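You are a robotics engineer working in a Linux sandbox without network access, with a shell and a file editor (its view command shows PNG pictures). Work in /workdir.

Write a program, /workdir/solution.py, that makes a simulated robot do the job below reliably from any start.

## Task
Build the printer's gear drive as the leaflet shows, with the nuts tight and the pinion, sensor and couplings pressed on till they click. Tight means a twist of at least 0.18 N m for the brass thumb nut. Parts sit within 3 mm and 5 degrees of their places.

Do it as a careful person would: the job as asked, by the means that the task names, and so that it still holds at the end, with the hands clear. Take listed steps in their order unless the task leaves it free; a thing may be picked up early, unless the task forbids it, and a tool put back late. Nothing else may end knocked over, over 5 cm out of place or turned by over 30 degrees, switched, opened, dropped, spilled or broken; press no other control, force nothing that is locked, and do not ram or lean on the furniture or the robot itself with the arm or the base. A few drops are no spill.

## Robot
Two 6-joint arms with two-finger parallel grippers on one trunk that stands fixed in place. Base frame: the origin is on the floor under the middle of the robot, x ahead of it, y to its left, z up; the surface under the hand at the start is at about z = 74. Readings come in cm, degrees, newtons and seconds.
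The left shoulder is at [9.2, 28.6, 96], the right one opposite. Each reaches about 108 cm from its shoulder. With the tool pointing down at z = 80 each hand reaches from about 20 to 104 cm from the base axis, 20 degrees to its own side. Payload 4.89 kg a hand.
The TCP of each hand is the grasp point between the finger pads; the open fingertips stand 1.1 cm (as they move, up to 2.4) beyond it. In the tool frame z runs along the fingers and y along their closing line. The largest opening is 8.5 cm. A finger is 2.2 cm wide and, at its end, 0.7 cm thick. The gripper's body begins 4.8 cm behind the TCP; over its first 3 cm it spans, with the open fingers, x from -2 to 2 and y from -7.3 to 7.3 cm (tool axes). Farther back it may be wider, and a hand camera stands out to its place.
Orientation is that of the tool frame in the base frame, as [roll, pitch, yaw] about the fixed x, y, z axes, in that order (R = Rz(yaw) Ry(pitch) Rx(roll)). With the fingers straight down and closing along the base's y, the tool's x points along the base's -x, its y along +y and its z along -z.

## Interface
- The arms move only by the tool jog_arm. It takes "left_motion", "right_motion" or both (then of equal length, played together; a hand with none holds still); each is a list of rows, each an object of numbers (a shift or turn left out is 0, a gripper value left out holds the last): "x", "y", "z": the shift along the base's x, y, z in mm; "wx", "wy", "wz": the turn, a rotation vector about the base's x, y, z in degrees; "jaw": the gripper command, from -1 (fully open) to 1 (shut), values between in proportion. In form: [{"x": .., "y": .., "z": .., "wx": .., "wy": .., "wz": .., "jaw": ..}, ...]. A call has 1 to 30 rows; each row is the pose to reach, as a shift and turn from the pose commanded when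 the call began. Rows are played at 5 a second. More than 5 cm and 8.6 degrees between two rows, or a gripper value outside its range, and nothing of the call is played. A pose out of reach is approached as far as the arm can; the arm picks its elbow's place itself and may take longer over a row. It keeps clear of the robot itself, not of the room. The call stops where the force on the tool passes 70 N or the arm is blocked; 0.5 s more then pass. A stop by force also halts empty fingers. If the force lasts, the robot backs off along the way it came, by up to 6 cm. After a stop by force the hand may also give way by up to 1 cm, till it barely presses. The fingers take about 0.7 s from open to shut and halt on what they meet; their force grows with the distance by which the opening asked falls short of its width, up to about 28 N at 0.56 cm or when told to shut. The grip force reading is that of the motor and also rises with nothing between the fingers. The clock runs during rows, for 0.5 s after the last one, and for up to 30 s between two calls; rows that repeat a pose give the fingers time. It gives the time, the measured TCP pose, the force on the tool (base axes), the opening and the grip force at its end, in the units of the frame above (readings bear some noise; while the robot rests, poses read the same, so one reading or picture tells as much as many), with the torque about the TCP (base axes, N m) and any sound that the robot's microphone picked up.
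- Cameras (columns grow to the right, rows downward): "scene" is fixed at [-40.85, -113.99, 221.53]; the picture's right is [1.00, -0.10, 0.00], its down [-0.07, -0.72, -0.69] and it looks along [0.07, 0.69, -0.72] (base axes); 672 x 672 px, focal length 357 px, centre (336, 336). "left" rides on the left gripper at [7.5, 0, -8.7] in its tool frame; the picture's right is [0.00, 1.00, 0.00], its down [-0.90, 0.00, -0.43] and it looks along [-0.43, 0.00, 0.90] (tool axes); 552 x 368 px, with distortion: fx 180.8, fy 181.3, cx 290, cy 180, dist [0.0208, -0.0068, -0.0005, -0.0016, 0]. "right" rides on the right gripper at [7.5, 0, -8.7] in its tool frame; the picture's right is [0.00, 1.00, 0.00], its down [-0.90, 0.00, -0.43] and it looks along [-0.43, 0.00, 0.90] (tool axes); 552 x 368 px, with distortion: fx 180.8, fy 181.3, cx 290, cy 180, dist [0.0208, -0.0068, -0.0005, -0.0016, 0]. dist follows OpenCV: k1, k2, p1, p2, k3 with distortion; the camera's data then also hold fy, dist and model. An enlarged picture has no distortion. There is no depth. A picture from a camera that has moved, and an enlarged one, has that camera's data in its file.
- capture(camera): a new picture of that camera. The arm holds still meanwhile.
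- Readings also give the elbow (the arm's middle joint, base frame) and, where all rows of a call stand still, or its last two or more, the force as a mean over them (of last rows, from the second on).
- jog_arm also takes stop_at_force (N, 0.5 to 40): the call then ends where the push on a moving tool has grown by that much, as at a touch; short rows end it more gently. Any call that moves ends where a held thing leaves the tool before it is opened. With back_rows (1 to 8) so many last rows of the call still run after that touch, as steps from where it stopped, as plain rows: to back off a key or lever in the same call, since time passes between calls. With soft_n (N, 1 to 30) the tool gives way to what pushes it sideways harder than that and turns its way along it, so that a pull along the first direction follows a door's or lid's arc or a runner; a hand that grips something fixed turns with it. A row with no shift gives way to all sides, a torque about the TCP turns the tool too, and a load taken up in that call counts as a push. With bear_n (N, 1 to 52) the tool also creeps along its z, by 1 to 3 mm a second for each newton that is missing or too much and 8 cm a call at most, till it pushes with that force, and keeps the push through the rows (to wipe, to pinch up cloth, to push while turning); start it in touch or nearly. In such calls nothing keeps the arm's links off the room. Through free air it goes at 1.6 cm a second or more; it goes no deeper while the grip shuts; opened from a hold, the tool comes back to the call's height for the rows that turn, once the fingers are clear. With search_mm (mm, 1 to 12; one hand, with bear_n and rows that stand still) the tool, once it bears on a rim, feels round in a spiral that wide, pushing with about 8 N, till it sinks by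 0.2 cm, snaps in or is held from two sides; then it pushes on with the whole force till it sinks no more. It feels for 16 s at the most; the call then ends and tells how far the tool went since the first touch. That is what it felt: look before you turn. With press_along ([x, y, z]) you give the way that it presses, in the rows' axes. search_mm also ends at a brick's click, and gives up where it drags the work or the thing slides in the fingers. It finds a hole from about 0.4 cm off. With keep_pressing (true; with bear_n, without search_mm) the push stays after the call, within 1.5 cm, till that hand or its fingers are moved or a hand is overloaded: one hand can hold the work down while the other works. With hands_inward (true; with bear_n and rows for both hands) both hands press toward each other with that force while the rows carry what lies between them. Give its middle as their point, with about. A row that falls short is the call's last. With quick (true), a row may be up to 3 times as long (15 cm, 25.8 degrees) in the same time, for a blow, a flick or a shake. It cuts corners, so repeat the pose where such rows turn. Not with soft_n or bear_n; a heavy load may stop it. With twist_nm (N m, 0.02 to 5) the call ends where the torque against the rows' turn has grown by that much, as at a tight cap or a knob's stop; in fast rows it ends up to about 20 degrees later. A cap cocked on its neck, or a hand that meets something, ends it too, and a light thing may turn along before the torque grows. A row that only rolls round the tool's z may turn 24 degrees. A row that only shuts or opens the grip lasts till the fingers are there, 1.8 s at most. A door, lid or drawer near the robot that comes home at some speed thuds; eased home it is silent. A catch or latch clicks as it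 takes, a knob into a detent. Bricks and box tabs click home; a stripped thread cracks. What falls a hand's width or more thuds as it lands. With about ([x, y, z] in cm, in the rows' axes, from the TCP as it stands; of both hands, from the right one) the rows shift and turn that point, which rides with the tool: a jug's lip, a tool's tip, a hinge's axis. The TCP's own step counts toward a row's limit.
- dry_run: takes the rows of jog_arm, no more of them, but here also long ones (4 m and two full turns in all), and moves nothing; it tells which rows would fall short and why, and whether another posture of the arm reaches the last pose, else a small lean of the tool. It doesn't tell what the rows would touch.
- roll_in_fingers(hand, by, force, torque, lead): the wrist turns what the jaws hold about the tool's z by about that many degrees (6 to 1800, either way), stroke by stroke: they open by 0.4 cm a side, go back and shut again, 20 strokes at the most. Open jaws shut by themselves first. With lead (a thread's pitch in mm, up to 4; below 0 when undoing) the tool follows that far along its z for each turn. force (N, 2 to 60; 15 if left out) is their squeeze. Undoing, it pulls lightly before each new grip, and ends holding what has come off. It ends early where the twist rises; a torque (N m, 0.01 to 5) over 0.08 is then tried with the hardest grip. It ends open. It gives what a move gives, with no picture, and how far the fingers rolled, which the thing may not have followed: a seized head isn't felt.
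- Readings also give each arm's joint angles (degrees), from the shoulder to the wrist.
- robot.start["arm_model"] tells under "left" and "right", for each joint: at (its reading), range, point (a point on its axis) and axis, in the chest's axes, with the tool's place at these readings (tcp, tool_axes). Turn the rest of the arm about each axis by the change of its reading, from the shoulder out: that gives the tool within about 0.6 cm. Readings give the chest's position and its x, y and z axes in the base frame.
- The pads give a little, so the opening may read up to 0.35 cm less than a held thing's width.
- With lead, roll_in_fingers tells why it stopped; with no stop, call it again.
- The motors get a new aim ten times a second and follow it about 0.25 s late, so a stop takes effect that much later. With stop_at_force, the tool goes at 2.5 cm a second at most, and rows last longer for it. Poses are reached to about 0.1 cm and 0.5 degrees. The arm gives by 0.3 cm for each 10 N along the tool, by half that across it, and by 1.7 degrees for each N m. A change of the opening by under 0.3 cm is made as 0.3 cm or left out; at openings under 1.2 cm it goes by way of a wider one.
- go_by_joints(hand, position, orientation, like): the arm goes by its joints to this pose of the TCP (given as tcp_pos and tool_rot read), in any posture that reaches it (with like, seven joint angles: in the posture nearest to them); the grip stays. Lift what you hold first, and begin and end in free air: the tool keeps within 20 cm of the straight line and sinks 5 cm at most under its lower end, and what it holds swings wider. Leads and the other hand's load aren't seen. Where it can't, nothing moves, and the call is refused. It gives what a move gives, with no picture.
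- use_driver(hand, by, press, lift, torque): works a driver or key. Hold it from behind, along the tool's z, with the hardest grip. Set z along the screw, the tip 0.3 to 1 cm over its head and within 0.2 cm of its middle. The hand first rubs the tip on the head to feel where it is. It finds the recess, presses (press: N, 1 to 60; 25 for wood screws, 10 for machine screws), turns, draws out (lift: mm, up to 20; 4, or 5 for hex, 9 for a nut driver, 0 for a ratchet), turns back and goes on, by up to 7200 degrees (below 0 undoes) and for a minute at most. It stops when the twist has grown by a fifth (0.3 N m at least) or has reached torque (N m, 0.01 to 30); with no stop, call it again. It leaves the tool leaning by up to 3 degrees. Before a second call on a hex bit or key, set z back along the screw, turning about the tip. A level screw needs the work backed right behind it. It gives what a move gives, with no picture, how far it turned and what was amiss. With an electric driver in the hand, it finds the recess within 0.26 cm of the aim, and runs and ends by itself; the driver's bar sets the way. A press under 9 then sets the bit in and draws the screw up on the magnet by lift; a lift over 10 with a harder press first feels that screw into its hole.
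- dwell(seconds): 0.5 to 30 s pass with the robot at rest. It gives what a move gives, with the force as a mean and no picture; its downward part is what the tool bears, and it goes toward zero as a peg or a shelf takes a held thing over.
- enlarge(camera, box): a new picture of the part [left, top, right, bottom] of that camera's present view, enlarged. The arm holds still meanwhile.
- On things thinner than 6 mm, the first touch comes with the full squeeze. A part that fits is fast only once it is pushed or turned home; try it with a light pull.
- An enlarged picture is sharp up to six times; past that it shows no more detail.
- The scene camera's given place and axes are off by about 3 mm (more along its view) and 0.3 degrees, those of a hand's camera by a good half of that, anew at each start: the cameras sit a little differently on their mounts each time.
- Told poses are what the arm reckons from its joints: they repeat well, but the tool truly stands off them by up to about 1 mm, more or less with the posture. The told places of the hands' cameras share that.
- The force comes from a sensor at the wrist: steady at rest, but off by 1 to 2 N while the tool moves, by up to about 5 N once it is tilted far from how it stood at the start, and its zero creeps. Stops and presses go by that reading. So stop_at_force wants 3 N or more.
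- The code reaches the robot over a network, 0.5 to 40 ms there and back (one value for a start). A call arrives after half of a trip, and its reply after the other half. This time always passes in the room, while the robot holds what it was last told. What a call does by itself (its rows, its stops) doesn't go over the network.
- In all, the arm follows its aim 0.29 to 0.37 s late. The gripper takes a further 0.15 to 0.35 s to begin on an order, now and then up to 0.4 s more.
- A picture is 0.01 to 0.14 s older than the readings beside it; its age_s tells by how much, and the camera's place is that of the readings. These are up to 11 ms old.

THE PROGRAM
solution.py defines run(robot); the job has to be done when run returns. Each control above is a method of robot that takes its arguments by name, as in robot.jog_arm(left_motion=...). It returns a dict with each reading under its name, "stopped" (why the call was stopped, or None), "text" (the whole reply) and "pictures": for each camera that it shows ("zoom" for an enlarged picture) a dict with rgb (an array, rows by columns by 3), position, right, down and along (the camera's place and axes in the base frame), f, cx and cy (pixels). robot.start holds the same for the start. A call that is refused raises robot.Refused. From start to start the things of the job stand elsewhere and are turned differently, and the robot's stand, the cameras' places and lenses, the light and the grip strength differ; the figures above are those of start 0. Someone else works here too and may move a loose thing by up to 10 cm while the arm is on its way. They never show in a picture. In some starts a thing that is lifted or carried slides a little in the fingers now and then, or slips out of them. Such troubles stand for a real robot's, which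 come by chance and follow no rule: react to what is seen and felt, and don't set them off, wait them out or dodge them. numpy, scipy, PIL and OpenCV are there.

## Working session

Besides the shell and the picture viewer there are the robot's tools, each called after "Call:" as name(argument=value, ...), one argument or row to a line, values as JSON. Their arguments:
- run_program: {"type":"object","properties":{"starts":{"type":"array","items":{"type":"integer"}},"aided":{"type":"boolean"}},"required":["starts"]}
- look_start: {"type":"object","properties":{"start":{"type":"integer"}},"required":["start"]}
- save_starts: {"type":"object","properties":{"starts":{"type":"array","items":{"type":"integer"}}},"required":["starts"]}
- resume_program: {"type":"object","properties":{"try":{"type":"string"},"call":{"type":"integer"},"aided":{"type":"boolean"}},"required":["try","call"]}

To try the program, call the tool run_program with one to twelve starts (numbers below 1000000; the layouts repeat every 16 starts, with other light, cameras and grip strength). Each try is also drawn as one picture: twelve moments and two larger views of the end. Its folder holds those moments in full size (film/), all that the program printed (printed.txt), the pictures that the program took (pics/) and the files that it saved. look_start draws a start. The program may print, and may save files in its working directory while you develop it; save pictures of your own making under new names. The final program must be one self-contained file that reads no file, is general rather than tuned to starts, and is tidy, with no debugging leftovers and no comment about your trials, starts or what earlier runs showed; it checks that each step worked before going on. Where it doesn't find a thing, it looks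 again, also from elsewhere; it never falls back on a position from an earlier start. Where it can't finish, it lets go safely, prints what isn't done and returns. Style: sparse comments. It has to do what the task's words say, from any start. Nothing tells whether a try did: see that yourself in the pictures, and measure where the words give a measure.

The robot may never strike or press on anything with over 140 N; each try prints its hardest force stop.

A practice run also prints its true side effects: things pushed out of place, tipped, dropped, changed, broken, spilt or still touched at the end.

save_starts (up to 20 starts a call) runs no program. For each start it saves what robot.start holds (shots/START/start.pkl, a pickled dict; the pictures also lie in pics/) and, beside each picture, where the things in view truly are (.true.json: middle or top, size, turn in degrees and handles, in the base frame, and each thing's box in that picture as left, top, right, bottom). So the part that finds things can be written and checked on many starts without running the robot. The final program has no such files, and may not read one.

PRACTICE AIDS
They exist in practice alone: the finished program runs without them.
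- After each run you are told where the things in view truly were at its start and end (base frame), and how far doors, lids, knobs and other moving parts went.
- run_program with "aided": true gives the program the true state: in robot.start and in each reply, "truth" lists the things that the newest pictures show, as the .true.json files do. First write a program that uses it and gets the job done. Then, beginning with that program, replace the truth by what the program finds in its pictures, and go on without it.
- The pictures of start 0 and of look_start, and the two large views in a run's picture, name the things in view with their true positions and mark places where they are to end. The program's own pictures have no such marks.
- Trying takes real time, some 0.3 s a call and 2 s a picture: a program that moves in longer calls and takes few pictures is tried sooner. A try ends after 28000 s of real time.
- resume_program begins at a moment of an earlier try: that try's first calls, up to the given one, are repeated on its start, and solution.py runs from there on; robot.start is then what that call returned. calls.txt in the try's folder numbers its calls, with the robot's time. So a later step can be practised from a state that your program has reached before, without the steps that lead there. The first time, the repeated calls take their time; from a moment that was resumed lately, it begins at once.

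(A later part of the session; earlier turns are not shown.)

```bash
cd /workdir && cat src/g_build.py
```

```text
ATTEMPTS = 10


class Retry(Exception):
    """This go at a part failed, and the part has to be looked for anew."""


class Stuck(Exception):
    """The job can't go on."""


def backed(T, by):
    return T @ pose(p=-Z * by)


class Builder:
    def __init__(self, robot):
        self.robot, self.scene = robot, Scene()
        self.left, self.right = self.hands = Hand(robot, "left"), Hand(robot, "right")
        self.hand = None
        self.load, self.rel, self.held_width = None, None, 0.0
        self.last_seen = {}

    # Moving and looking

    def obstacles(self, but=None):
        return Obstacles(self.scene.bodies(but) if self.scene.frame else [])

    def park(self, hand):
        home = pose(DOWN, (48, hand.sign * 52, 105))
        for _ in range(3):
            if hand.move(*route(hand, home, hand.width, self.obstacles())):
                return
            hand.move(shifted(hand.T, (-6, 0, 3)))
        raise Stuck(f"the {hand.side} arm can't get out of the way")

    def use(self, hand):
        if self.hand not in (hand, None):
            self.park(self.hand)
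        self.hand = hand

    def travel(self, goal, width=None):
        load = apply(self.rel, self.load.skin) if self.load else None
        size = self.held_width if self.load else max(self.hand.width, width or 0)
        clear = self.hand.move(*route(self.hand, goal, size, self.obstacles(), load), width=width)
        self.check_load()
        if not clear:
            raise Retry("the arm was stopped on its way")

    def check_load(self):
        if self.load and self.hand.width < self.held_width - 0.45:
            self.last_seen[self.load], self.load = self.hand.T[:3, 3] * [1, 1, 0] + Z * (TABLE + 1), None
            raise Retry("it slipped out of the fingers")

    def inspect(self, point, span, distance, hand=None, width=None, **wishes):
        """A picture of the point from above, by the given hand or by the one that gets there best."""
        obstacles = self.obstacles()
        options = [(one, *viewpoint(one, point, distance, obstacles, **wishes)) for one in ([hand] if hand else self.hands)]
        hand, T, _ = min(options, key=lambda option: option[2] + 0.6 * (option[0] is not self.hand))
        if T is None:
            raise Retry("the place can't be looked at")
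        self.use(hand)
        self.travel(T, width)
        return hand.look(point, span)

    def survey(self, hand, height=102):
        self.use(hand)
        views = []
        for x, y in ((62, 45), (90, 45), (90, 15), (62, 15)):
            self.travel(pose(DOWN, (min(84, x + 5), y * hand.sign, height)), 8.5)
            views.append(hand.look(np.array([x, y * hand.sign, TABLE]), height - 69))
            self.scene.classify(views[-1])
        return views

    def calibrate(self, hand, views, first):
        """Measures the hand's height on the plate and its camera's place on the frame, and corrects its earlier views."""
        self.use(hand)
        frame, obstacles = self.scene.frame, self.obstacles()
        spots = [pose(DOWN, (x, y, tip_reach(0) + 1.2)) for x, y in ((-6, 5), (-6, -6), (6, 5), (6, -7), (-4, 11), (4, -0.8))]
        poses = np.array([frame.T @ spot @ spin for spot in spots for spin in SPINS[::6]])
        i, _ = cheapest(hand.strain(poses), lambda i: obstacles.crowding(hand, poses[i], 0.0, wanted=1.0))
        if i is None:
            raise Stuck("the frame is out of reach")
        self.travel(shifted(poses[i], Z * 5), 0)
        hand.move(poses[i], step=2)
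        hand.move(shifted(poses[i], -Z * 2.2), step=0.15, stop_at_force=3)
        error = PLATE + tip_reach(0) - hand.T[2, 3]
        offset = Z * error * (abs(error) < 0.4)
        hand.move(shifted(poses[i], Z * 5), step=2)
        close = [self.inspect(frame.T[:3, 3], 22, 24, hand, 8.5, yaws=(yaw - 15, yaw, yaw + 15)) for yaw in (-75, 0, 75)]
        for view in close:
            view.T = shifted(view.T, offset)
        seen, twist = calibrate(Body(FRAME, shifted(frame.T, Z * (PLATE - frame.T[2, 3]))), close)
        if first:
            self.scene.frame = seen
        hand.offset, hand.mount = offset + self.scene.frame.T[:3, 3] - seen.T[:3, 3], MOUNT @ twist
        hand.T = shifted(hand.T, hand.offset)
        for view in views:
            view.T = shifted(view.T @ twist, hand.offset)

    def prepare(self):
        scene = self.scene
        self.park(self.left)
        for height in (102, 110, 106):
            right, left = self.survey(self.right, height), self.survey(self.left, height)
            if scene.find_frame(right + left):
                break
        else:
            raise Stuck("the frame wasn't found")
        scene.find_fixtures(right + left)
        self.calibrate(self.left, left, True)
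        self.calibrate(self.right, right, False)
        scene.find_fixtures(right + left)
        for view in left + right:
            scene.scan(view)

    def find(self, kind, attempt):
        """A loose part of this kind; if none is known, the table is searched, beginning where one was last."""
        def known():
            return [part for part in self.scene.loose if part.kind is kind]

        last = self.last_seen.get(kind, self.scene.frame.T[:3, 3])
        grid = [np.array([x, y, TABLE + 1.0]) for x in (56, 76, 96) for y in range(-50, 51, 25)]
        for spot in [last] + sorted(grid, key=lambda spot: np.linalg.norm(spot - last)):
            if known():
                break
            try:
                self.scene.scan(self.inspect(spot, 28, 32, width=8.5, yaws=range(-30, 31, 15) if attempt % 2 else range(-120, 121, 15)))
            except Retry:
                continue
        if not known():
            raise Retry("it wasn't found")
        return max(known(), key=lambda part: min(part.score, 0.7) + 0.1 * part.axis[2] + 0.3 * attempt * np.random.random())

    # Handling a part

    def seat(self, kind, place):
        return self.scene.frame.T @ pose(p=(*PLACES[place][:2], SEAT_HEIGHTS.get(kind.name, 0)))

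    def pick(self, kind, place, attempt, done):
        """Finds a part and takes it; tells where it is to be put."""
        def plan_for(part, staying=False):
            obstacles = self.obstacles(part)
            goals = [seat_goal(kind, self.seat(kind, place)), table_goal("stand", part, obstacles, 4 + 3 * done.count("stand"))]
            if part.axis[2] < 0.8:
                goals.append(table_goal("lay", part, obstacles, 7.7 + 4 * done.count("lay")))
            return plan_grasp(self.hands, self.hand, part, goals, obstacles, staying, 0.3 * attempt)

        def examined(part, views):
            self.last_seen[kind] = part.middle
            part = self.scene.examine(part, views)
            if not part:
                raise Retry("it isn't where it was seen")
            plan = plan_for(part, len(views) > 1)
            if not plan:
                raise Retry("it can't be gripped as it lies")
            return part, plan

        part = self.find(kind, attempt)
        plan, span = plan_for(part), max(12, 2.3 * kind.radius)
        wishes = {"hand": plan.hand, "like": plan.T} if plan and not attempt else {}
        above = self.inspect(part.middle, span, max(20, span), width=5, **wishes)
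        part, plan = examined(part, [above])
        for _ in range(3):
            self.use(plan.hand)
            self.travel(backed(plan.T, 4.5), plan.width + JAW_GAP)
            part, plan = examined(part, [above, plan.hand.look(part.middle, span - 2)])
            if plan.hand is self.hand and turned(plan.T, self.hand.T) < 25:
                break
        self.use(plan.hand)
        hand = plan.hand
        hand.move(backed(plan.T, 4.5), backed(plan.T, 2.8), width=plan.width + JAW_GAP)
        if hand.move(plan.T, step=0.5, stop_at_force=6):
            hand.grip(0)
        if abs(hand.width - plan.width) > 0.35:
            hand.grip(plan.width + JAW_GAP)
            hand.move(backed(plan.T, 4.5), step=1.5)
            raise Retry("the grip missed")
        self.scene.loose.remove(part)
        self.load, self.rel, self.held_width = kind, plan.rel, hand.width
        obstacles, load = self.obstacles(), apply(plan.rel, kind.skin)
        ways = [Z, -hand.T[:3, 2], part.axis]
        ways = [way for way in ways + [unit(Z + side) for side in circle(8)] if way[2] > 0.3]
        rooms = [obstacles.clearance(hand, np.array([shifted(hand.T, way * d) for d in np.arange(0.6, 4.1, 0.5)]), plan.width, load)
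                 for way in ways]
        way = ways[np.argmax([np.minimum(room, 0.1).sum() - 0.02 * i for i, room in enumerate(rooms)])]
        hand.move(shifted(hand.T, 4 * way), step=1.0)
        self.check_load()
        return plan.goal

    def put_pose(self, goal, staying=False):
        return put_pose(self.hand, self.load, self.rel, self.held_width, goal, self.obstacles(), staying)[0]

    def see_load(self, refit_frame):
        """Measures how the part lies in the fingers, and where the frame stands under it."""
        hand, kind = self.hand, self.load
        held = Body(kind, hand.T @ self.rel)
        view = hand.look(held.middle - Z, max(12, 2.3 * kind.radius))
        self.check_load()
        held = polish(held, [view], (), (2, 8, 2, 0.12, 0.05, 0.25), hand.T[:3, :3])
        if held.score > 0.35:
            self.rel = inv(hand.T) @ held.T
        if refit_frame:
            self.see_frame(view, [held] * (kind.name != "cover"))

    def see_frame(self, view, covers=()):
        return self.scene.track_frame(view, covers)

    def release(self):
        hand, part = self.hand, Part(Body(self.load, self.hand.T @ self.rel), 0.6)
        self.load = None
        hand.grip(self.held_width + JAW_GAP)
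        hand.move(backed(hand.T, 1.5), backed(hand.T, 4.5), step=1.5)
        return part

    def set_down(self, goal):
        T = self.put_pose(goal)
        if T is None:
            raise Retry("there's no way to set it down")
        self.travel(shifted(T, Z * 2.5))
        self.see_load(False)
        better = self.put_pose(goal, True)
        T = T if better is None else better
        self.hand.move(shifted(T, Z * 2.5), shifted(T, Z * 0.6), step=2)
        self.hand.move(shifted(T, -Z * 0.15), step=0.15, stop_at_force=3)
        self.check_load()
        self.scene.loose.append(self.release())

    def lower_on(self, kind, place):
        """Brings the held part over its pin and feels it on."""
        def seat_pose(staying):
            T = self.put_pose(seat_goal(kind, self.seat(kind, place)), staying)
            if T is None:
                raise Retry("it can't be brought to its place as it is held")
            return T

        hand, rise = self.hand, PLACES[place][2] - SEAT_HEIGHTS.get(kind.name, 0)
        self.travel(shifted(seat_pose(False), Z * (rise + 1.0)))
        for _ in range(3):
            self.see_load(True)
            T = seat_pose(True)
            hand.move(shifted(T, Z * (rise + 1.0)), shifted(T, Z * (rise + 0.25)), step=1.0)
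            hand.jog([hand.T] * 3, bear_n=6, search_mm=4, press_along=[0, 0, -1])
            self.check_load()
            left = hand.T[2, 3] - T[2, 3]
            if left < (rise - 0.12 if kind.name in PRESSED else 0.85 if kind.name == "nut" else 0.3):
                return
            hand.move(shifted(hand.T, Z * (rise + 1.0 - left)), step=1.0)
        raise Retry("it didn't go on")

    def press(self):
        hand = self.hand
        for force in (14, 19, 25, 32, 40):
            if not hand.clicked:
                hand.jog([hand.T] * 5, bear_n=force, press_along=[0, 0, -1])
        if not hand.clicked:
            hand.jog([hand.T] * 3, bear_n=1, press_along=[0, 0, -1])
            if hand.move(shifted(hand.T, Z * 0.6), step=0.1, stop_at_force=4):
                raise Retry("it didn't click")

    def tighten(self, place):
        hand, nut = self.hand, self.hand.T @ self.rel
        self.load = None
        hand.grip(self.held_width + JAW_GAP)
        poses = pose(p=(*self.seat(KINDS["nut"], place)[:2, 3], nut[2, 3] + 0.45 + tip_reach(2.6))) @ SPINS @ pose(DOWN)
        T = poses[np.argmin(turned(poses, hand.T))]
        for _ in range(6):
            hand.move(T, step=1.0)
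            reply = hand.note(self.robot.roll_in_fingers(hand=hand.side, by=1800, force=20, torque=0.27, lead=1.0))
            if "torque asked" in (reply["stopped"] or ""):
                break
            T = shifted(T, Z * (hand.T[2, 3] - T[2, 3]))
        hand.move(shifted(hand.T, Z * 4.5), step=1.5)

    def verify(self, kind, place):
        view = self.hand.look(apply(self.seat(kind, place), kind.middle), 30 if kind.name in ("cover", "nut") else 12)
        part = Body(kind, self.seat(kind, place))
        self.see_frame(view, [part] * (kind.name != "cover"))
        seat = self.seat(kind, place)
        covers = self.scene.covers(view, part)[1:]
        part = fit(Body(kind, seat), [view], (1, 1, 1, 0.03, 0.03, 0.5), COARSE[1:], covers)
        self.verdict = edge_score(part, [view], covers), part.T[:3, 3] - seat[:3, 3]
        if edge_score(part, [view], covers) < kind.least_score or abs(part.T[2, 3] - seat[2, 3]) > 0.35:
            self.last_seen[kind] = seat[:3, 3]
            raise Retry("it isn't seen in its place")
        self.scene.mounted.append(Part(Body(kind, seat)))
        if sum(other.kind is kind for other in self.scene.mounted) == kind.count:
            self.scene.loose = [other for other in self.scene.loose if other.kind is not kind]

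    def put_aside(self):
        """Leaves the hand empty and in free air."""
        if self.load:
            self.hand.move(shifted(self.hand.T, Z * 3), step=1.5)
            part = Body(self.load, self.hand.T @ self.rel)
            for name in ("stand", "lay"):
                try:
                    return self.load and self.set_down(table_goal(name, part, self.obstacles()))
                except Retry:
                    continue
        if self.load:
            self.scene.loose.append(self.release())

    def mount(self, kind, place):
        attempt, done = 0, []
        for _ in range(ATTEMPTS):
            try:
                goal = self.pick(kind, place, attempt, done)
                if goal.name != "seat":
                    self.set_down(goal)
                    done.append(goal.name)
                    continue
                self.lower_on(kind, place)
                if kind.name in PRESSED:
                    self.press()
                self.tighten(place) if kind.name == "nut" else self.release()
                return self.verify(kind, place)
            except Retry as why:
                print(f"{kind.name} for {place}: {why}")
                attempt, done = attempt + 1, []
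                self.put_aside()
        raise Stuck(f"the {kind.name} couldn't be fitted")


def run(robot):
    builder, steps = Builder(robot), list(STEPS)
    try:
        builder.prepare()
        while steps:
            builder.mount(KINDS[steps[0][0]], steps[0][1])
            steps.pop(0)
    except (Stuck, Retry, robot.Refused) as why:
        print(f"Stopped: {why}. Not done:", ", ".join(f"{name} ({place})" for name, place in steps))
        builder.put_aside()
    if builder.hand:
        builder.park(builder.hand)
```

```bash
cd /workdir && cat tmp/debug.py tmp/x2.py tmp/x1.py tmp/lg.sh tmp/rv.py tmp/dev.py tmp/ed.py tmp/t11.py tmp/t15.py tmp/t8.py tmp/fake.py build.sh; ls runs
```

```text
import os, pickle, time, traceback
_log = open("log.txt", "w", buffering=1); _dump = open("states.pkl", "wb"); _T0 = time.time(); _B = []; _N = [0, 0.0]; LIMIT = [5400]
def say(*a): print(f"[{_N[0]} {_N[1]:.0f}s {time.time() - _T0:.0f}r]", *a, file=_log)
def _f(v, n=2): return np.round(np.asarray(v, float), n).tolist()
def _desc(p): return f"{p.shape.name} {_f(p.middle)} tilt {angle(p.axis, Z):.0f} sc {getattr(p, 'score', 0):.2f}"
class _Robot:
    def __init__(self, r): self.r, self.start, self.Refused = r, r.start, r.Refused
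    def __getattr__(self, name):
        def call(**k):
            if time.time() - _T0 > LIMIT[0]: raise RuntimeError('time limit')
            rep = getattr(self.r, name)(**k); _N[0] += 1; _N[1] = rep.get("time_s", _N[1])
            side = "left" if "left_motion" in k or k.get("hand") == "left" else "right"
            extra = [l for l in rep["text"].split("\n") if not l.startswith(("left_", "right_", "chest", "time_s")) and "joints allow" not in l]
            opts = {a: b for a, b in k.items() if not a.endswith("_motion") and a != "press_along"}
            if name != "enlarge" and (extra or opts):
                say("    ", name, side, opts, _f(rep[side + "_tcp_pos"]), "F", _f(rep[side + "_force"], 1), "Tz", rep[side + "_torque"][2], "w", rep[side + "_width"], " | ".join(extra).replace("the commanded pose", "tcp")[:400])
            return rep
        return call
def _wrap(owner, name, after=None, before=None):
    old = getattr(owner, name) if isinstance(owner, type) else owner[name]
    def new(*a, **k):
        if before: before(*a, **k)
        t = time.process_time()
        try: out = old(*a, **k)
        except (Retry, Stuck) as e:
            if not getattr(e, "said", 0): say("!!", name, e); e.said = 1
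            raise
        if after: after(out, time.process_time() - t, *a, **k)
        return out
    setattr(owner, name, new) if isinstance(owner, type) else owner.__setitem__(name, new)
def _state(view, dt, hand, point, span):
    b = _B[0]; sc = b.scene; P = lambda ps: [(p.kind.name, p.T, p.score) for p in ps]
    pickle.dump(dict(n=_N[0], side=hand.side, tool=hand.T, width=hand.width, T=view.T, f=view.f, c=view.centre, point=point, span=span, frame=sc.frame and sc.frame.T, loose=P(sc.loose), mounted=P(sc.mounted),
                     boards=[(BOARDS.index(x.shape), x.T) for x in sc.boards], leaflet=sc.leaflet and sc.leaflet.T, load=b.load and b.load.name, rel=b.rel), _dump); _dump.flush()
_wrap(Hand, "look", _state)
_wrap(Builder, "__init__", lambda o, dt, b, r: _B.append(b))
_wrap(Builder, "prepare", lambda o, dt, b: say("prepared", _f(b.scene.frame.T[:3, 3]), [_f(h.offset) for h in b.hands], "missing", [(k.name, b.scene.missing(k)) for k in KINDS.values() if b.scene.missing(k)], f"cpu {dt:.0f}"))
_wrap(Builder, "mount", None, lambda b, k, p: say("==", k.name, p))
_wrap(Scene, "examine", lambda o, dt, s, p, v: say("  examine", len(v), _desc(o) if o else "GONE " + _desc(p), f"cpu {dt:.1f}"))
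_wrap(globals(), "plan_grasp", lambda o, dt, *a: say("  plan", o and (o.hand.side, o.goal.name, f"cost {o.cost:.2f} w {o.width} tilt {tilt(o.T):.0f} lean {tilt(inv(o.rel)):.0f} tip {_f(apply(inv(o.rel), Z * tip_reach(o.width)))}"), f"cpu {dt:.1f}"))
_rel = [None]
_wrap(Builder, "see_load", lambda o, dt, b, r: say("  load", f"w {b.held_width}", _f(apply(b.rel, b.load.middle) - apply(_rel[0], b.load.middle)), _f(rotvec(b.rel[:3, :3] @ _rel[0][:3, :3].T), 1)), lambda b, r: _rel.__setitem__(0, b.rel))
_wrap(Builder, "see_frame", lambda o, dt, b, *a: say("  frame", _f(b.scene.frame.T[:2, 3]), _f(rotvec(b.scene.frame.T[:3, :3])[2]), f"sc {o:.2f}"))
_wrap(Builder, "release", lambda o, dt, b: say("  released", _f(apply(inv(b.scene.frame.T), o.T[:3, 3])), f"tilt {angle(o.axis, Z):.0f}"))
_wrap(Builder, "verify", lambda o, dt, b, k, p: say("  verified", _f(b.verdict[0]), _f(b.verdict[1])))
for _n in ("pick", "lower_on", "press", "set_down", "find", "travel", "inspect"): _wrap(Builder, _n)
_run = run
def run(robot):
    try: _run(_Robot(robot))
    except Exception: say(traceback.format_exc()); print(traceback.format_exc()[-600:])
    import resource; say("end cpu", round(time.process_time()), "MB", resource.getrusage(0).ru_maxrss // 1024)

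ATTEMPTS = 4
LIMIT[0] = 3600
_mount = Builder.mount
def _skip(b, k, p):
    try: _mount(b, k, p)
    except Stuck as e: print("SKIP", e)
Builder.mount = _skip

STEPS = STEPS[:4] + STEPS[-1:]
LIMIT[0] = 1500
#!/bin/bash
# compact log
sed -e 's/the force on the tool changed by as much as was asked/FORCE/; s/; tcp now lies on the row.s line, as far along as the tool got//; s/; tcp is now the measured one//; s/it sank and bears again, or is held from two sides/SANK/; s/the \(left\|right\) tool went since the first touch:/went/; s/stopped in row [0-9]* (\(left\|right\) hand)://; s/ cpu [0-9.]*$//; s/ [0-9]*r\]/]/; s/  */ /g; s/jog_arm //; s/{.bear_n.: 6, .search_mm.: 4}/SEARCH/' /workdir/runs/$1/log.txt
"""Run viewer. python3 rv.py RUN n1 n2 ... -> m0.png (n = call number in log; nearest look at or before)"""
from dev import *
import json
def load_run(name):
    d=glob.glob(f'/workdir/runs/{name}')[0]; out=[]
    with open(d+'/states.pkl','rb') as f:
        while True:
            try: out.append(pickle.load(f))
            except EOFError: break
    pics=sorted(glob.glob(d+'/pics/*_zoom.png'),key=lambda p:int(os.path.basename(p).split('_')[0]))
    for s,p in zip(out,pics): s['pic']=p
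    if len(pics)!=len(out): print('count differs',len(pics),len(out))
    return out
def view_of(s):
    rgb=cv2.imread(s['pic'])[:,:,::-1].copy(); w=s['width']
    return View(dict(rgb=rgb,f=s['f'],cx=s['c'][0]+.5,cy=s['c'][1]+.5),s['T'],[Body(Shape(finger_blocks(w)+link_blocks(w)+PALM[:1]),s['tool'])])
def scene_of(s):
    sc=Scene(); sc.frame=s['frame'] is not None and Body(FRAME,s['frame']); sc.boards=[Body(BOARDS[i],T) for i,T in s['boards']]
    sc.leaflet=Body(LEAFLET,s['leaflet']) if s['leaflet'] is not None else None
    sc.loose=[Part(Body(KINDS[n],T),c) for n,T,c in s['loose']]; sc.mounted=[Part(Body(KINDS[n],T),c) for n,T,c in s['mounted']]
    return sc
def at(states,n): return [s for s in states if s['n']<=n][-1]
if __name__=='__main__':
    st=load_run(sys.argv[1]); ims=[]; raw='-r' in sys.argv
    for n in [int(a) for a in sys.argv[2:] if a!='-r']:
        s=at(st,n); v=view_of(s); sc=scene_of(s)
        bodies=([sc.frame] if sc.frame else [])+sc.loose+sc.mounted+([Body(KINDS[s['load']],s['tool']@s['rel'])] if s['load'] else [])
        im=draw(v,[] if raw else bodies,1); k=min(1,640/im.shape[1])
        ims.append(label(cv2.resize(im,None,fx=k,fy=k,interpolation=cv2.INTER_AREA),f"{s['n']} {s['side']} {s['load']}"))
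    sheet(ims,min(len(ims),2 if len(ims)<5 else 3),'m0.png')
import sys,glob,pickle,os
import numpy as np, cv2
np.set_printoptions(precision=3,suppress=True,linewidth=170)
for f in sorted(glob.glob('/workdir/src/[a-y]_*.py')): exec(compile(open(f).read(),f,'exec'))
def camT(p):
    M=np.c_[p['right'],p['down'],p['along']]; u,_,v=np.linalg.svd(M); return pose(u@v,p['position'])
def V(p): return View(p,camT(p))
def draw(view,bodies,k=1,crop=None,col=(0,0,255),covers=()):
    im=cv2.resize(view.rgb[:,:,::-1],None,fx=k,fy=k,interpolation=cv2.INTER_CUBIC).copy()
    for b in bodies:
        P,_,t=b.edges(view.eye,list(covers)+view.covers)
        for q,tt in zip((view.project(P)+0.5)*k-0.5,t):
            if abs(q).max()<1e4: cv2.circle(im,(int(q[0]*16),int(q[1]*16)),14,(255,0,255) if tt else col,-1,cv2.LINE_AA,4)
    if crop:
        c=(view.project(bodies[0].middle)+.5)*k; h=crop*view.scale(bodies[0].middle)*k
        im=cv2.resize(cv2.getRectSubPix(im,(int(2*h),int(2*h)),(float(c[0]),float(c[1]))),(240,240),interpolation=cv2.INTER_AREA)
    return im[::-1,::-1].copy()
def sheet(ims,n,f):
    h=max(i.shape[0] for i in ims); w=max(i.shape[1] for i in ims)
    ims=[cv2.copyMakeBorder(i,0,h-i.shape[0],0,w-i.shape[1],0) for i in ims]
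    while len(ims)%n: ims.append(np.zeros_like(ims[0]))
    cv2.imwrite('/workdir/tmp/'+f,np.vstack([np.hstack(ims[i:i+n]) for i in range(0,len(ims),n)]))
def label(im,t):
    for i,l in enumerate(str(t).split('\n')): cv2.putText(im,l,(3,14+15*i),0,.45,(0,0,0),3); cv2.putText(im,l,(3,14+15*i),0,.45,(0,255,255),1)
    return im
def sub(f,a,b):
    f='/workdir/'+f; s=open(f).read(); assert s.count(a)==1,(f,a,s.count(a)); open(f,'w').write(s.replace(a,b))
def between(f,a,b,new):
    f='/workdir/'+f; s=open(f).read(); assert s.count(a)==1,(f,a,s.count(a)); i=s.index(a); j=s.index(b,i) if b else len(s); open(f,'w').write(s[:i]+new+s[j:])
from rv import *
import time
st=load_run(sys.argv[1])
for n in sys.argv[2:]:
    s=at(st,int(n)); v=view_of(s); sc=scene_of(s); t=time.time()
    r=sc.track_frame(v,[Body(KINDS[s['load']],s['tool']@s['rel'])] if s['load'] and s['load']!='cover' else [])
    print(n,round(r,2),sc.frame.T[:3,3],rotvec(sc.frame.T[:3,:3])[2].round(2),round(time.time()-t,1))
from rv import *
for r in ('014_start5','014_start0','014_start2'):
    st=load_run(r)[:8]; vs=[view_of(s) for s in st]; sc=Scene()
    for v in vs: sc.classify(v)
    for worth,T in find_sheets(vs,"grey",PLATE,7.2,12.5,range(-90,90,4)):
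        score,frame=fit_sheet([FRAME],T,vs,(0,180)); print(r,round(worth,2),T[:3,3],round(score,2),frame.T[:3,3],rotvec(frame.T[:3,:3]),[round(edge_score(frame,[v],spread=.1),2) for v in vs])
    if r.endswith('5'):
        pal=np.random.RandomState(1).randint(0,255,(20,3)).astype(np.uint8); pal[0]=255
        ims=[cv2.resize(i[::-1,::-1],None,fx=.7,fy=.7) for v in (vs[2],vs[3],vs[6],vs[7]) for i in (v.rgb[:,:,::-1],pal[v.labels])]
        sheet(ims,4,'m0.png')
from rv import *
st=load_run(sys.argv[1])
for ns in sys.argv[2:]:
    ss=[at(st,int(n)) for n in ns.split(',')]; vs=[view_of(s) for s in ss]; sc=scene_of(ss[-1])
    p=min(sc.loose,key=lambda p:np.linalg.norm(p.middle-ss[-1]['point'])); cov=sc.covers(vs[-1],p)
    a=polish(p,vs,cov); b=settle(a,vs,cov)
    print(ns,p.kind.name,a.middle,round(angle(a.axis,Z),1),round(a.score,2),'->',b.middle,round(angle(b.axis,Z),1),round(b.score,2))
"""Offline logic test: perfect perception, kinematic robot."""
from dev import *
import time,sys
scenes=pickle.load(open('/workdir/tmp/scenes.pkl','rb'))
class Fake:
    class Refused(Exception): pass
    def __init__(self,s):
        self.start=pickle.load(open(f'/workdir/shots/{s}/start.pkl','rb')); self.r=dict(self.start); self.rows=0; self.worst=9
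    def jog_arm(self,**k):
        side='left' if 'left_motion' in k else 'right'; rows=k[side+'_motion']; h=B.left if side=='left' else B.right
        assert 1<=len(rows)<=30; prev=np.zeros(6); Ts=[]
        for r in rows:
            v=np.array([r[a] for a in('x','y','z','wx','wy','wz')]); assert np.linalg.norm((v-prev)[:3])<=50
            R=Rotation.from_rotvec(v[3:],degrees=True); assert (R*Rotation.from_rotvec(prev[3:],degrees=True).inv()).magnitude()<np.radians(8.6); prev=v
            Ts.append(pose(R.as_matrix()@h.T[:3,:3],h.T[:3,3]+v[:3]/10))
        T=Ts[-1]; self.rows+=len(rows)+2.5
        if 'search_mm' in k: T=T.copy(); T[2,3]-=(T@B.rel)[2,3]-77-SEAT_HEIGHTS.get(B.load.name,0)-(2.7 if (T@B.rel)[2,2]<0 else 0)-(.1 if (T@B.rel)[2,2]<0 and B.load.name=='sleeve' else 0)
        g=B.obstacles().clearance(h,np.array(Ts),B.held_width if B.load else min(h.width,LASTW[0]))
        if g.min()<0.0 and not PICKING[0]: print('      COLL',g.min().round(2),Ts[g.argmin()][:3,3])
        self.r[side+'_tcp_pos']=T[:3,3]; self.r[side+'_tool_rot']=Rotation.from_matrix(T[:3,:3]).as_euler('xyz',degrees=True)
        if 'jaw' in rows[-1]: self.r[side+'_width']=(1-rows[-1]['jaw'])*4.27 or LASTW[0]
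        PICKING[0]='stop_at_force' in k or PICKING[0] and not B.load
        self.r['text']='click'; self.r['stopped']=None; return dict(self.r)
    def roll_in_fingers(self,**k): return dict(self.r,stopped='torque asked')
LASTW=[1.2]; PICKING=[False]
_pg=plan_grasp
def plan_grasp(*a):
    t=time.time(); o=_pg(*a); p=a[2]
    if o: LASTW[0]=o.width
    if a[5] or not o:
        if not o or o.cost>2.6 or time.time()-t>1 or VERB: print('   ',p.kind.name,p.middle.round(1),round(angle(p.axis,Z)),o and (o.hand.side,o.goal.name,f"cost {o.cost:.2f} w {o.width} tilt {tilt(o.T):.0f} lean {tilt(inv(o.rel)):.0f} tip {apply(inv(o.rel), Z * tip_reach(o.width)).round(2)} gap {a[4].clearance(o.hand,o.T[None],o.width)[0]:.2f}"),round(time.time()-t,1))
    PICKING[0]=bool(a[5])
    return o
import dev; dev.plan_grasp=plan_grasp
Hand.look=lambda h,p,s:None
Scene.examine=lambda s,p,v:p
Scene.scan=lambda s,v:None
Builder.see_load=lambda b,r:None
def verify(b,k,place): b.scene.mounted.append(Part(Body(k,b.seat(k,place))))
Builder.verify=verify
VERB='-v' in sys.argv
for s in [int(a) for a in sys.argv[1:] if a!='-v'] or range(16):
    d=scenes[s]; rb=Fake(s); B=Builder(rb); sc=B.scene; t=time.time()
    sc.frame=Body(FRAME,d['frame']); sc.boards=[Body(BOARDS[i],T) for i,T in d['boards']]; sc.leaflet=d['leaflet'] is not None and Body(LEAFLET,d['leaflet'])
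    sc.loose=[Part(Body(KINDS[n],T)) for n,T in d['loose']]
    B.park(B.left); B.park(B.right); print('layout',s)
    for n,p in STEPS:
        if not any(q.kind.name==n for q in sc.loose): print('    none',n); continue
        try: B.mount(KINDS[n],p)
        except Stuck as e: print('STUCK',e)
    print('  rows time',round(rb.rows/5),'cpu',round(time.time()-t))
#!/bin/bash
# ./build.sh -> final; ./build.sh tmp/debug.py [more.py] -> with hooks
cd /workdir; cat src/[a-y]_*.py "$@" > solution.py; python3 -m py_compile solution.py && wc -l solution.py
002_start1
003_start0
004_start0
005_start0
006_start1
006_start2
006_start3
006_start4
007_start10
007_start11
007_start12
007_start13
007_start14
007_start15
007_start5
007_start6
007_start7
007_start8
007_start9
008_start0
009_start29
009_start5
010_start0
011_start0
011_start16
011_start32
012_start0
012_start1
012_start10
012_start12
012_start2
012_start3
012_start4
012_start5
012_start6
012_start7
012_start8
012_start9
013_start0
013_start1
013_start5
013_start8
014_start0
014_start1
014_start12
014_start2
014_start5
014_start8
```

View /workdir/start0/pics/000_scene.png

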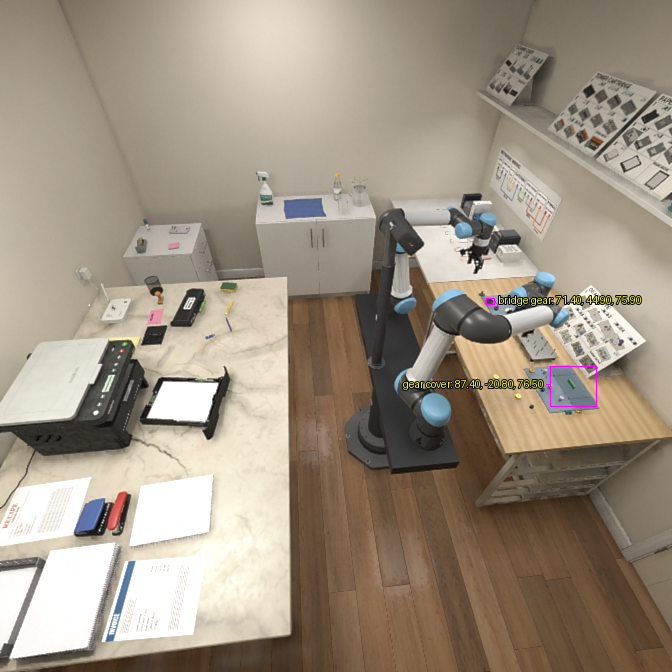

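```bash
cd /workdir && tmp/lg.sh 014_start1 | grep -n "== cover" ; tmp/lg.sh 014_start1 | sed -n '/== cover/,$p' | cut -c1-230 | head -120
```

```text
230:[320 624s] == cover studs
[320 624s] == cover studs
[320 624s] plan ('right', 'seat', 'cost 0.79 w 0.6 tilt 0 lean 0 tip [-1.11, 0.9, 0.9]')
[322 628s] examine 1 cover [89.1, -39.48, 76.61] tilt 0 sc 0.66
[322 628s] plan ('right', 'seat', 'cost 4.72 w 0.6 tilt 13 lean 13 tip [-1.11, 1.71, 2.09]')
[324 631s] examine 2 cover [89.13, -39.45, 76.61] tilt 0 sc 0.70
[324 631s] plan ('right', 'seat', 'cost 7.27 w 0.6 tilt 20 lean 20 tip [-1.11, 2.0, 1.99]')
[326 635s] right {'stop_at_force': 6} [88.04, -36.64, 79.77] F [0.4, -0.7, -0.3] Tz 0.02 w 1.57 
[330 642s] frame [81.87, -6.25] -0.37 sc 0.65
[330 642s] load w 0.59 [-0.01, 0.0, 0.06] [-0.3, -0.2, 0.2]
[332 663s] right SEARCH [80.64, -3.35, 84.14] F [-2.2, -3.8, 6.8] Tz -0.07 w 0.59 went [-0.16, 0.02, -0.03]
[334 667s] released [-0.02, 0.08, 2.91] tilt 1
[335 667s] frame [81.87, -6.23] -0.15 sc 0.76
[335 667s] verified 0.67 [-0.01, -0.01, 0.15]
[335 667s] == nut left stud
[335 667s] plan ('right', 'seat', 'cost 1.50 w 2.6 tilt 1 lean 0 tip [0.0, 0.0, 0.4]')
[337 670s] examine 1 nut [71.64, -30.75, 75.35] tilt 0 sc 0.88
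[337 670s] plan ('right', 'seat', 'cost 1.33 w 2.6 tilt 0 lean 0 tip [0.0, 0.0, 0.4]')
[339 672s] examine 2 nut [71.67, -30.76, 75.35] tilt 0 sc 0.80
[339 672s] plan ('right', 'seat', 'cost 1.31 w 2.6 tilt 0 lean 0 tip [0.0, 0.0, 0.4]')
[341 676s] right {'stop_at_force': 6} [71.67, -30.76, 77.28] F [0.1, -0.1, 0.1] Tz -0.01 w 3.59 
[345 683s] frame [81.86, -6.25] -0.31 sc 0.54
[345 683s] load w 2.51 [-0.03, -0.01, -0.01] [-0.2, 0.7, 0.0]
[347 697s] right SEARCH [81.69, 4.31, 83.33] F [-0.4, 0.9, 1.0] Tz 0.01 w 2.51 went [-0.17, -0.03, -0.03] | SANK
[350 763s] roll_in_fingers right {'hand': 'right', 'by': 1800, 'force': 20, 'torque': 0.27, 'lead': 1.0} [81.68, 4.31, 83.06] F [-0.3, -0.1, 0.3] Tz 0.01 w 3.83 fingers rolled: 1060.0 | strokes: 7
[352 833s] roll_in_fingers right {'hand': 'right', 'by': 1800, 'force': 20, 'torque': 0.27, 'lead': 1.0} [81.65, 4.38, 82.84] F [-0.6, -0.3, 0.5] Tz 0.0 w 3.89 fingers rolled: 1060.0 | strokes: 7
[354 863s] roll_in_fingers right {'hand': 'right', 'by': 1800, 'force': 20, 'torque': 0.27, 'lead': 1.0} [81.65, 4.35, 82.83] F [0.1, -0.6, 1.1] Tz 0.0 w 3.97 fingers rolled: 162.0 | strokes: 4 | stopped: the twist at the wrist ro
[356 864s] frame [81.69, -6.24] 0.28 sc 0.70
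[356 864s] verified 0.76 [0.0, -0.0, -0.0]
[356 864s] == nut back stud
[356 864s] plan ('right', 'seat', 'cost 0.85 w 2.6 tilt 1 lean 0 tip [0.0, 0.0, 0.4]')
[358 867s] examine 1 nut [71.65, -24.94, 75.35] tilt 0 sc 0.88
[358 867s] plan ('right', 'seat', 'cost 0.80 w 2.6 tilt 0 lean 0 tip [0.0, 0.0, 0.4]')
[360 869s] examine 2 nut [71.68, -24.96, 75.35] tilt 0 sc 0.81
[360 869s] plan ('right', 'seat', 'cost 0.81 w 2.6 tilt 0 lean 0 tip [0.0, 0.0, 0.4]')
[362 873s] right {'stop_at_force': 6} [71.75, -24.93, 77.31] F [-0.3, -0.4, 0.5] Tz 0.01 w 3.65 
[366 880s] frame [81.72, -6.27] 0.42 sc 0.62
[366 880s] load w 2.51 [-0.01, -0.01, 0.05] [-0.1, 0.5, 0.0]
[368 898s] right SEARCH [85.85, -16.63, 83.36] F [1.5, 0.2, 1.8] Tz 0.0 w 2.51 went [-0.38, -0.2, -0.04] | SANK
[371 965s] roll_in_fingers right {'hand': 'right', 'by': 1800, 'force': 20, 'torque': 0.27, 'lead': 1.0} [85.77, -16.61, 83.14] F [0.6, -0.8, 0.6] Tz 0.01 w 3.83 fingers rolled: 1060.0 | strokes: 7
[373 1035s] roll_in_fingers right {'hand': 'right', 'by': 1800, 'force': 20, 'torque': 0.27, 'lead': 1.0} [85.78, -16.69, 82.97] F [0.3, -0.1, 0.0] Tz 0.02 w 3.89 fingers rolled: 1060.0 | strokes: 7
[375 1089s] roll_in_fingers right {'hand': 'right', 'by': 1800, 'force': 20, 'torque': 0.27, 'lead': 1.0} [85.87, -16.65, 82.92] F [0.3, -0.3, 0.6] Tz 0.01 w 3.92 fingers rolled: 343.0 | strokes: 7 | stopped: the twist at the wris
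[377 1090s] frame [81.82, -6.44] -2.13 sc 0.55
[377 1090s] verified 0.58 [-0.0, 0.0, 0.01]
[377 1090s] == nut front stud
[377 1090s] plan ('right', 'seat', 'cost 0.84 w 2.6 tilt 1 lean 0 tip [0.0, 0.0, 0.4]')
[379 1096s] examine 1 nut [61.49, -36.42, 74.75] tilt 0 sc 0.77
[379 1096s] plan ('right', 'seat', 'cost 0.81 w 2.6 tilt 0 lean 0 tip [0.0, 0.0, 0.4]')
[381 1098s] examine 2 nut [61.51, -36.42, 74.75] tilt 0 sc 0.80
[381 1098s] plan ('right', 'seat', 'cost 0.81 w 2.6 tilt 0 lean 0 tip [0.0, 0.0, 0.4]')
[383 1102s] right {'stop_at_force': 6} [61.61, -36.43, 76.69] F [-0.3, -0.7, 0.6] Tz 0.01 w 3.65 
[387 1108s] frame [81.7, -6.47] -1.55 sc 0.75
[387 1108s] load w 2.59 [0.0, -0.01, 0.09] [-0.2, 0.8, 0.0]
[389 1128s] right SEARCH [76.88, -16.59, 83.35] F [1.8, 1.3, 7.7] Tz 0.0 w 2.59 went [-0.17, -0.03, -0.09]
[392 1196s] roll_in_fingers right {'hand': 'right', 'by': 1800, 'force': 20, 'torque': 0.27, 'lead': 1.0} [76.86, -16.59, 82.63] F [0.7, -0.6, 0.3] Tz 0.01 w 3.83 fingers rolled: 1060.0 | strokes: 7
[394 1276s] roll_in_fingers right {'hand': 'right', 'by': 1800, 'force': 20, 'torque': 0.27, 'lead': 1.0} [76.83, -16.58, 82.45] F [0.6, 0.1, 0.7] Tz 0.0 w 3.83 fingers rolled: 990.0 | strokes: 8
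[396 1326s] roll_in_fingers right {'hand': 'right', 'by': 1800, 'force': 20, 'torque': 0.27, 'lead': 1.0} [76.73, -16.53, 82.48] F [1.0, 0.0, 0.5] Tz 0.0 w 3.81 fingers rolled: 242.0 | strokes: 7 | stopped: the twist at the wrist 
[398 1327s] frame [81.44, -6.43] -1.5 sc 0.65
[398 1327s] verified 0.81 [-0.0, -0.0, 0.08]
[398 1327s] == coupling fuser
[398 1327s] plan ('right', 'seat', 'cost 1.44 w 1.8 tilt 0 lean 0 tip [0.0, 0.0, 0.4]')
[400 1331s] examine 1 coupling [67.13, -52.23, 74.85] tilt 0 sc 0.95
[400 1331s] plan ('right', 'seat', 'cost 1.31 w 1.8 tilt 0 lean 0 tip [0.0, 0.0, 0.3]')
[402 1332s] examine 2 coupling [67.14, -52.26, 74.85] tilt 0 sc 0.83
[402 1332s] plan ('right', 'seat', 'cost 1.30 w 1.8 tilt 0 lean 0 tip [0.0, 0.0, 0.3]')
[404 1336s] right {'stop_at_force': 6} [67.16, -52.32, 76.64] F [0.7, 0.0, 0.4] Tz 0.03 w 2.81 
[408 1344s] frame [82.45, -6.29] 1.48 sc 0.53
[408 1344s] load w 1.81 [-0.01, -0.01, -0.0] [-0.0, -0.2, -0.0]
[410 1366s] right SEARCH [84.43, 0.99, 83.23] F [1.6, 0.2, 2.1] Tz 0.0 w 1.81 went [-0.49, -0.25, -0.48] | SANK
[411 1367s] right {'bear_n': 14} [84.42, 0.99, 83.18] F [-1.8, -1.2, 14.6] Tz 0.01 w 1.81 
[412 1369s] right {'bear_n': 19} [84.41, 0.97, 83.17] F [-2.9, -1.7, 18.2] Tz 0.01 w 1.81 
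[413 1370s] right {'bear_n': 25} [84.47, 0.98, 82.85] F [-3.5, -2.5, 23.0] Tz 0.0 w 1.81 
[414 1372s] right {'bear_n': 32} [84.48, 0.97, 82.47] F [-2.9, -3.9, 32.4] Tz 0.03 w 1.81 
[415 1374s] right {'bear_n': 40} [84.48, 0.97, 82.46] F [-4.8, -4.7, 40.6] Tz 0.04 w 1.81 
[416 1375s] right {'bear_n': 1} [84.49, 0.97, 82.46] F [3.2, -0.8, 3.5] Tz 0.03 w 1.81 
[417 1376s] right {'stop_at_force': 4} [84.5, 0.97, 82.47] F [0.9, -0.8, 1.2] Tz 0.0 w 1.81 FORCE
[419 1379s] released [2.28, 7.22, 2.81] tilt 1
[420 1379s] frame [82.33, -6.1] -1.54 sc 0.83
[420 1379s] !! verify it isn't seen in its place
[420 1379s] plan ('right', 'seat', 'cost 1.85 w 1.8 tilt 5 lean 7 tip [-0.06, 0.0, 0.49]')
[422 1386s] examine 1 coupling [54.9, -49.53, 74.85] tilt 0 sc 0.95
[422 1386s] plan ('right', 'seat', 'cost 1.76 w 1.8 tilt 7 lean 7 tip [-0.06, 0.0, 0.49]')
[424 1388s] examine 2 coupling [54.91, -49.54, 74.85] tilt 0 sc 0.87
[424 1388s] plan ('right', 'seat', 'cost 1.69 w 1.8 tilt 7 lean 7 tip [-0.05, 0.0, 0.39]')
[426 1392s] right {'stop_at_force': 6} [54.57, -49.46, 76.79] F [0.4, -0.5, 0.9] Tz 0.03 w 2.75 
[430 1400s] frame [82.84, -6.35] 1.53 sc 0.50
[430 1400s] load w 1.76 [-0.01, -0.01, 0.01] [0.0, 0.4, -0.0]
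[432 1422s] right SEARCH [85.43, 1.36, 84.58] F [1.2, 3.4, 6.1] Tz 0.0 w 1.76 went [0.4, 0.2, -0.08]
[434 1423s] frame [82.91, -5.9] -1.46 sc 0.72
[434 1423s] load w 1.76 [-0.01, -0.0, 0.0] [0.1, 0.8, -0.0]
[436 1444s] right SEARCH [86.01, 0.72, 83.88] F [1.8, -1.8, 1.9] Tz 0.05 w 1.76 went [0.44, -0.73, -0.7] | SANK
[438 1444s] frame [82.81, -5.9] -1.47 sc 0.51
[438 1444s] load w 1.76 [-0.01, -0.0, -0.01] [0.1, 1.6, -0.0]
[440 1462s] right SEARCH [85.94, 0.64, 83.99] F [1.4, -0.7, 1.1] Tz 0.01 w 1.76 went [0.6, -0.76, -0.64] | SANK
[441 1463s] !! lower_on it didn't go on
[444 1467s] load w 1.76 [-0.01, -0.0, -0.01] [-0.1, 2.1, 0.0]
[446 1470s] right {'stop_at_force': 3} [65.53, -0.29, 76.73] F [0.4, -0.5, 0.8] Tz 0.01 w 1.76 FORCE
[448 1473s] released [-16.94, 5.46, -2.96] tilt 0
[448 1473s] plan ('right', 'seat', 'cost 1.80 w 1.8 tilt 7 lean 7 tip [-0.05, 0.0, 0.39]')
[450 1475s] examine 1 coupling [65.96, -0.04, 74.85] tilt 0 sc 0.95
[450 1475s] plan ('left', 'seat', 'cost 1.95 w 1.8 tilt 0 lean 0 tip [-0.3, 0.0, 0.3]')
[453 1484s] examine 2 coupling [65.96, -0.03, 74.85] tilt 0 sc 0.91
[453 1484s] plan ('left', 'seat', 'cost 1.40 w 1.8 tilt 0 lean 0 tip [0.0, 0.0, 0.3]')
[455 1487s] left {'stop_at_force': 6} [65.97, -0.0, 76.65] F [1.2, -0.2, 0.1] Tz 0.02 w 2.83 
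[459 1493s] frame [82.52, -6.2] -4.47 sc 0.48
[459 1493s] load w 1.81 [-0.01, 0.0, -0.02] [-0.0, -0.1, 0.0]
[461 1506s] left SEARCH [86.65, 0.71, 84.2] F [1.5, -0.9, 1.8] Tz 0.01 w 1.81 went [0.74, -0.21, -0.48] | SANK
[463 1507s] frame [82.08, -6.43] -1.35 sc 0.67
[463 1507s] load w 1.81 [-0.0, 0.0, 0.0] [-0.0, -0.1, -0.0]
[465 1520s] left SEARCH [84.74, 1.41, 83.74] F [0.8, -0.2, 0.7] Tz -0.01 w 1.81 went [-0.25, 0.4, -0.64] | SANK
[467 1522s] frame [82.24, -6.42] -1.36 sc 0.57
[467 1522s] load w 1.81 [-0.0, -0.0, -0.0] [0.1, 0.1, 0.0]
[469 1534s] left SEARCH [85.79, 1.36, 83.28] F [1.9, 0.1, 1.5] Tz 0.02 w 1.81 went [0.59, 0.34, -0.51] | SANK
[470 1535s] left {'bear_n': 14} [85.8, 1.32, 82.72] F [-1.6, 2.0, 13.1] Tz 0.01 w 1.81 
[471 1537s] left {'bear_n': 19} [85.8, 1.32, 82.72] F [-2.6, 2.3, 20.0] Tz 0.02 w 1.81 
[472 1538s] left {'bear_n': 25} [85.83, 1.32, 82.48] F [0.1, 1.3, 22.7] Tz 0.0 w 1.81 
[473 1540s] left {'bear_n': 32} [85.83, 1.32, 82.47] F [-2.5, 2.6, 33.2] Tz 0.0 w 1.81 
[474 1541s] left {'bear_n': 40} [85.83, 1.31, 82.47] F [-3.6, 2.8, 39.6] Tz -0.02 w 1.81 
[475 1543s] left {'bear_n': 1} [85.78, 1.32, 82.48] F [4.2, -0.5, 2.8] Tz 0.03 w 1.81 
[476 1545s] left {'stop_at_force': 4} [85.82, 1.36, 82.89] F [1.2, 0.2, 0.3] Tz -0.01 w 1.81 
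[476 1545s] !! press it didn't click
```

```bash
cd /workdir && for r in runs/013* runs/014*; do echo $r; grep -n "left the tool\|GONE\|slipped" $r/log.txt | cut -c1-200; done; ls runs/014_start1; grep -c . runs/014_start1/calls.txt; sed -n 330,345p runs/014_start1/calls.txt | cut -c1-200
```

```text
runs/013_start0
runs/013_start1
runs/013_start5
135:[231 496s 743r]      jog_arm right {} [65.48, -0.37, 79.8] F [0.0, 0.0, 0.1] Tz 0.01 w 0.0 stopped in row 12 (right hand): the held thing left the tool; tcp is now the measured one
136:[231 496s 743r] !! travel it slipped out of the fingers
runs/013_start8
runs/014_start0
282:[511 1038s 1653r]   examine 1 GONE sleeve [75.24, -57.1, 75.54] tilt 31 sc 0.50 cpu 0.4
runs/014_start1
runs/014_start12
73:[132 242s 355r]      jog_arm right {} [77.75, -0.91, 83.18] F [-0.5, 0.0, -0.1] Tz -0.03 w 0.0 stopped in row 8 (right hand): the held thing left the tool; tcp is now the measured one
74:[132 242s 355r] !! travel it slipped out of the fingers
150:[225 446s 646r]      jog_arm left {} [80.74, 34.33, 86.61] F [-1.5, 0.8, 0.3] Tz -0.02 w 0.0 stopped in row 5 (left hand): the held thing left the tool; tcp is now the measured one
151:[225 446s 646r] !! travel it slipped out of the fingers
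385:[524 1449s 2711r]      jog_arm right {} [81.68, -10.84, 86.41] F [0.0, -0.2, 0.0] Tz 0.01 w 0.0 heard: thud | stopped in row 11 (right hand): the held thing left the tool; tcp is now the measured 
386:[524 1449s 2711r] !! travel it slipped out of the fingers
449:[605 1807s 3531r]   examine 1 GONE coupling [82.28, -76.24, 75.15] tilt 58 sc 0.47 cpu 0.4
452:[615 1820s 3547r]   examine 1 GONE coupling [77.89, -61.8, 75.03] tilt 17 sc 0.55 cpu 0.5
455:[631 1841s 3575r]   examine 1 GONE coupling [44.51, -15.07, 75.08] tilt 75 sc 0.48 cpu 0.7
runs/014_start2
135:[213 434s 647r]      jog_arm left {} [95.08, 30.28, 83.08] F [-0.8, -0.7, -0.4] Tz -0.01 w 0.0 stopped in row 5 (left hand): the held thing left the tool; tcp is now the measured one
136:[213 434s 647r] !! pick it slipped out of the fingers
251:[353 705s 1043r]   examine 1 GONE cover [93.34, -35.63, 76.45] tilt 6 sc 0.67 cpu 0.5
303:[418 1146s 1899r]      jog_arm right {} [59.39, -37.6, 80.74] F [0.5, -0.6, -0.8] Tz 0.01 w 0.0 stopped in row 5 (right hand): the held thing left the tool; tcp is now the measured one
304:[418 1146s 1899r] !! pick it slipped out of the fingers
runs/014_start5
runs/014_start8
201:[285 602s 902r]      jog_arm right {} [86.28, -16.4, 87.66] F [0.0, 0.4, -0.5] Tz 0.0 w 0.0 heard: thud | stopped in row 9 (right hand): the held thing left the tool; tcp is now the measured one
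202:[285 602s 902r] !! travel it slipped out of the fingers
calls.txt
film
film.png
log.txt
pics
printed.txt
solution.py
states.pkl
631
330 642.4 s enlarge
331 644.2 s jog_arm
332 662.8 s jog_arm
333 665.2 s jog_arm
334 667.0 s jog_arm
335 667.0 s enlarge
336 670.1 s jog_arm
337 670.1 s enlarge
338 671.8 s jog_arm
339 671.8 s enlarge
340 673.9 s jog_arm
341 675.9 s jog_arm
342 677.3 s jog_arm
343 678.9 s jog_arm
344 682.9 s jog_arm
345 682.9 s enlarge
```

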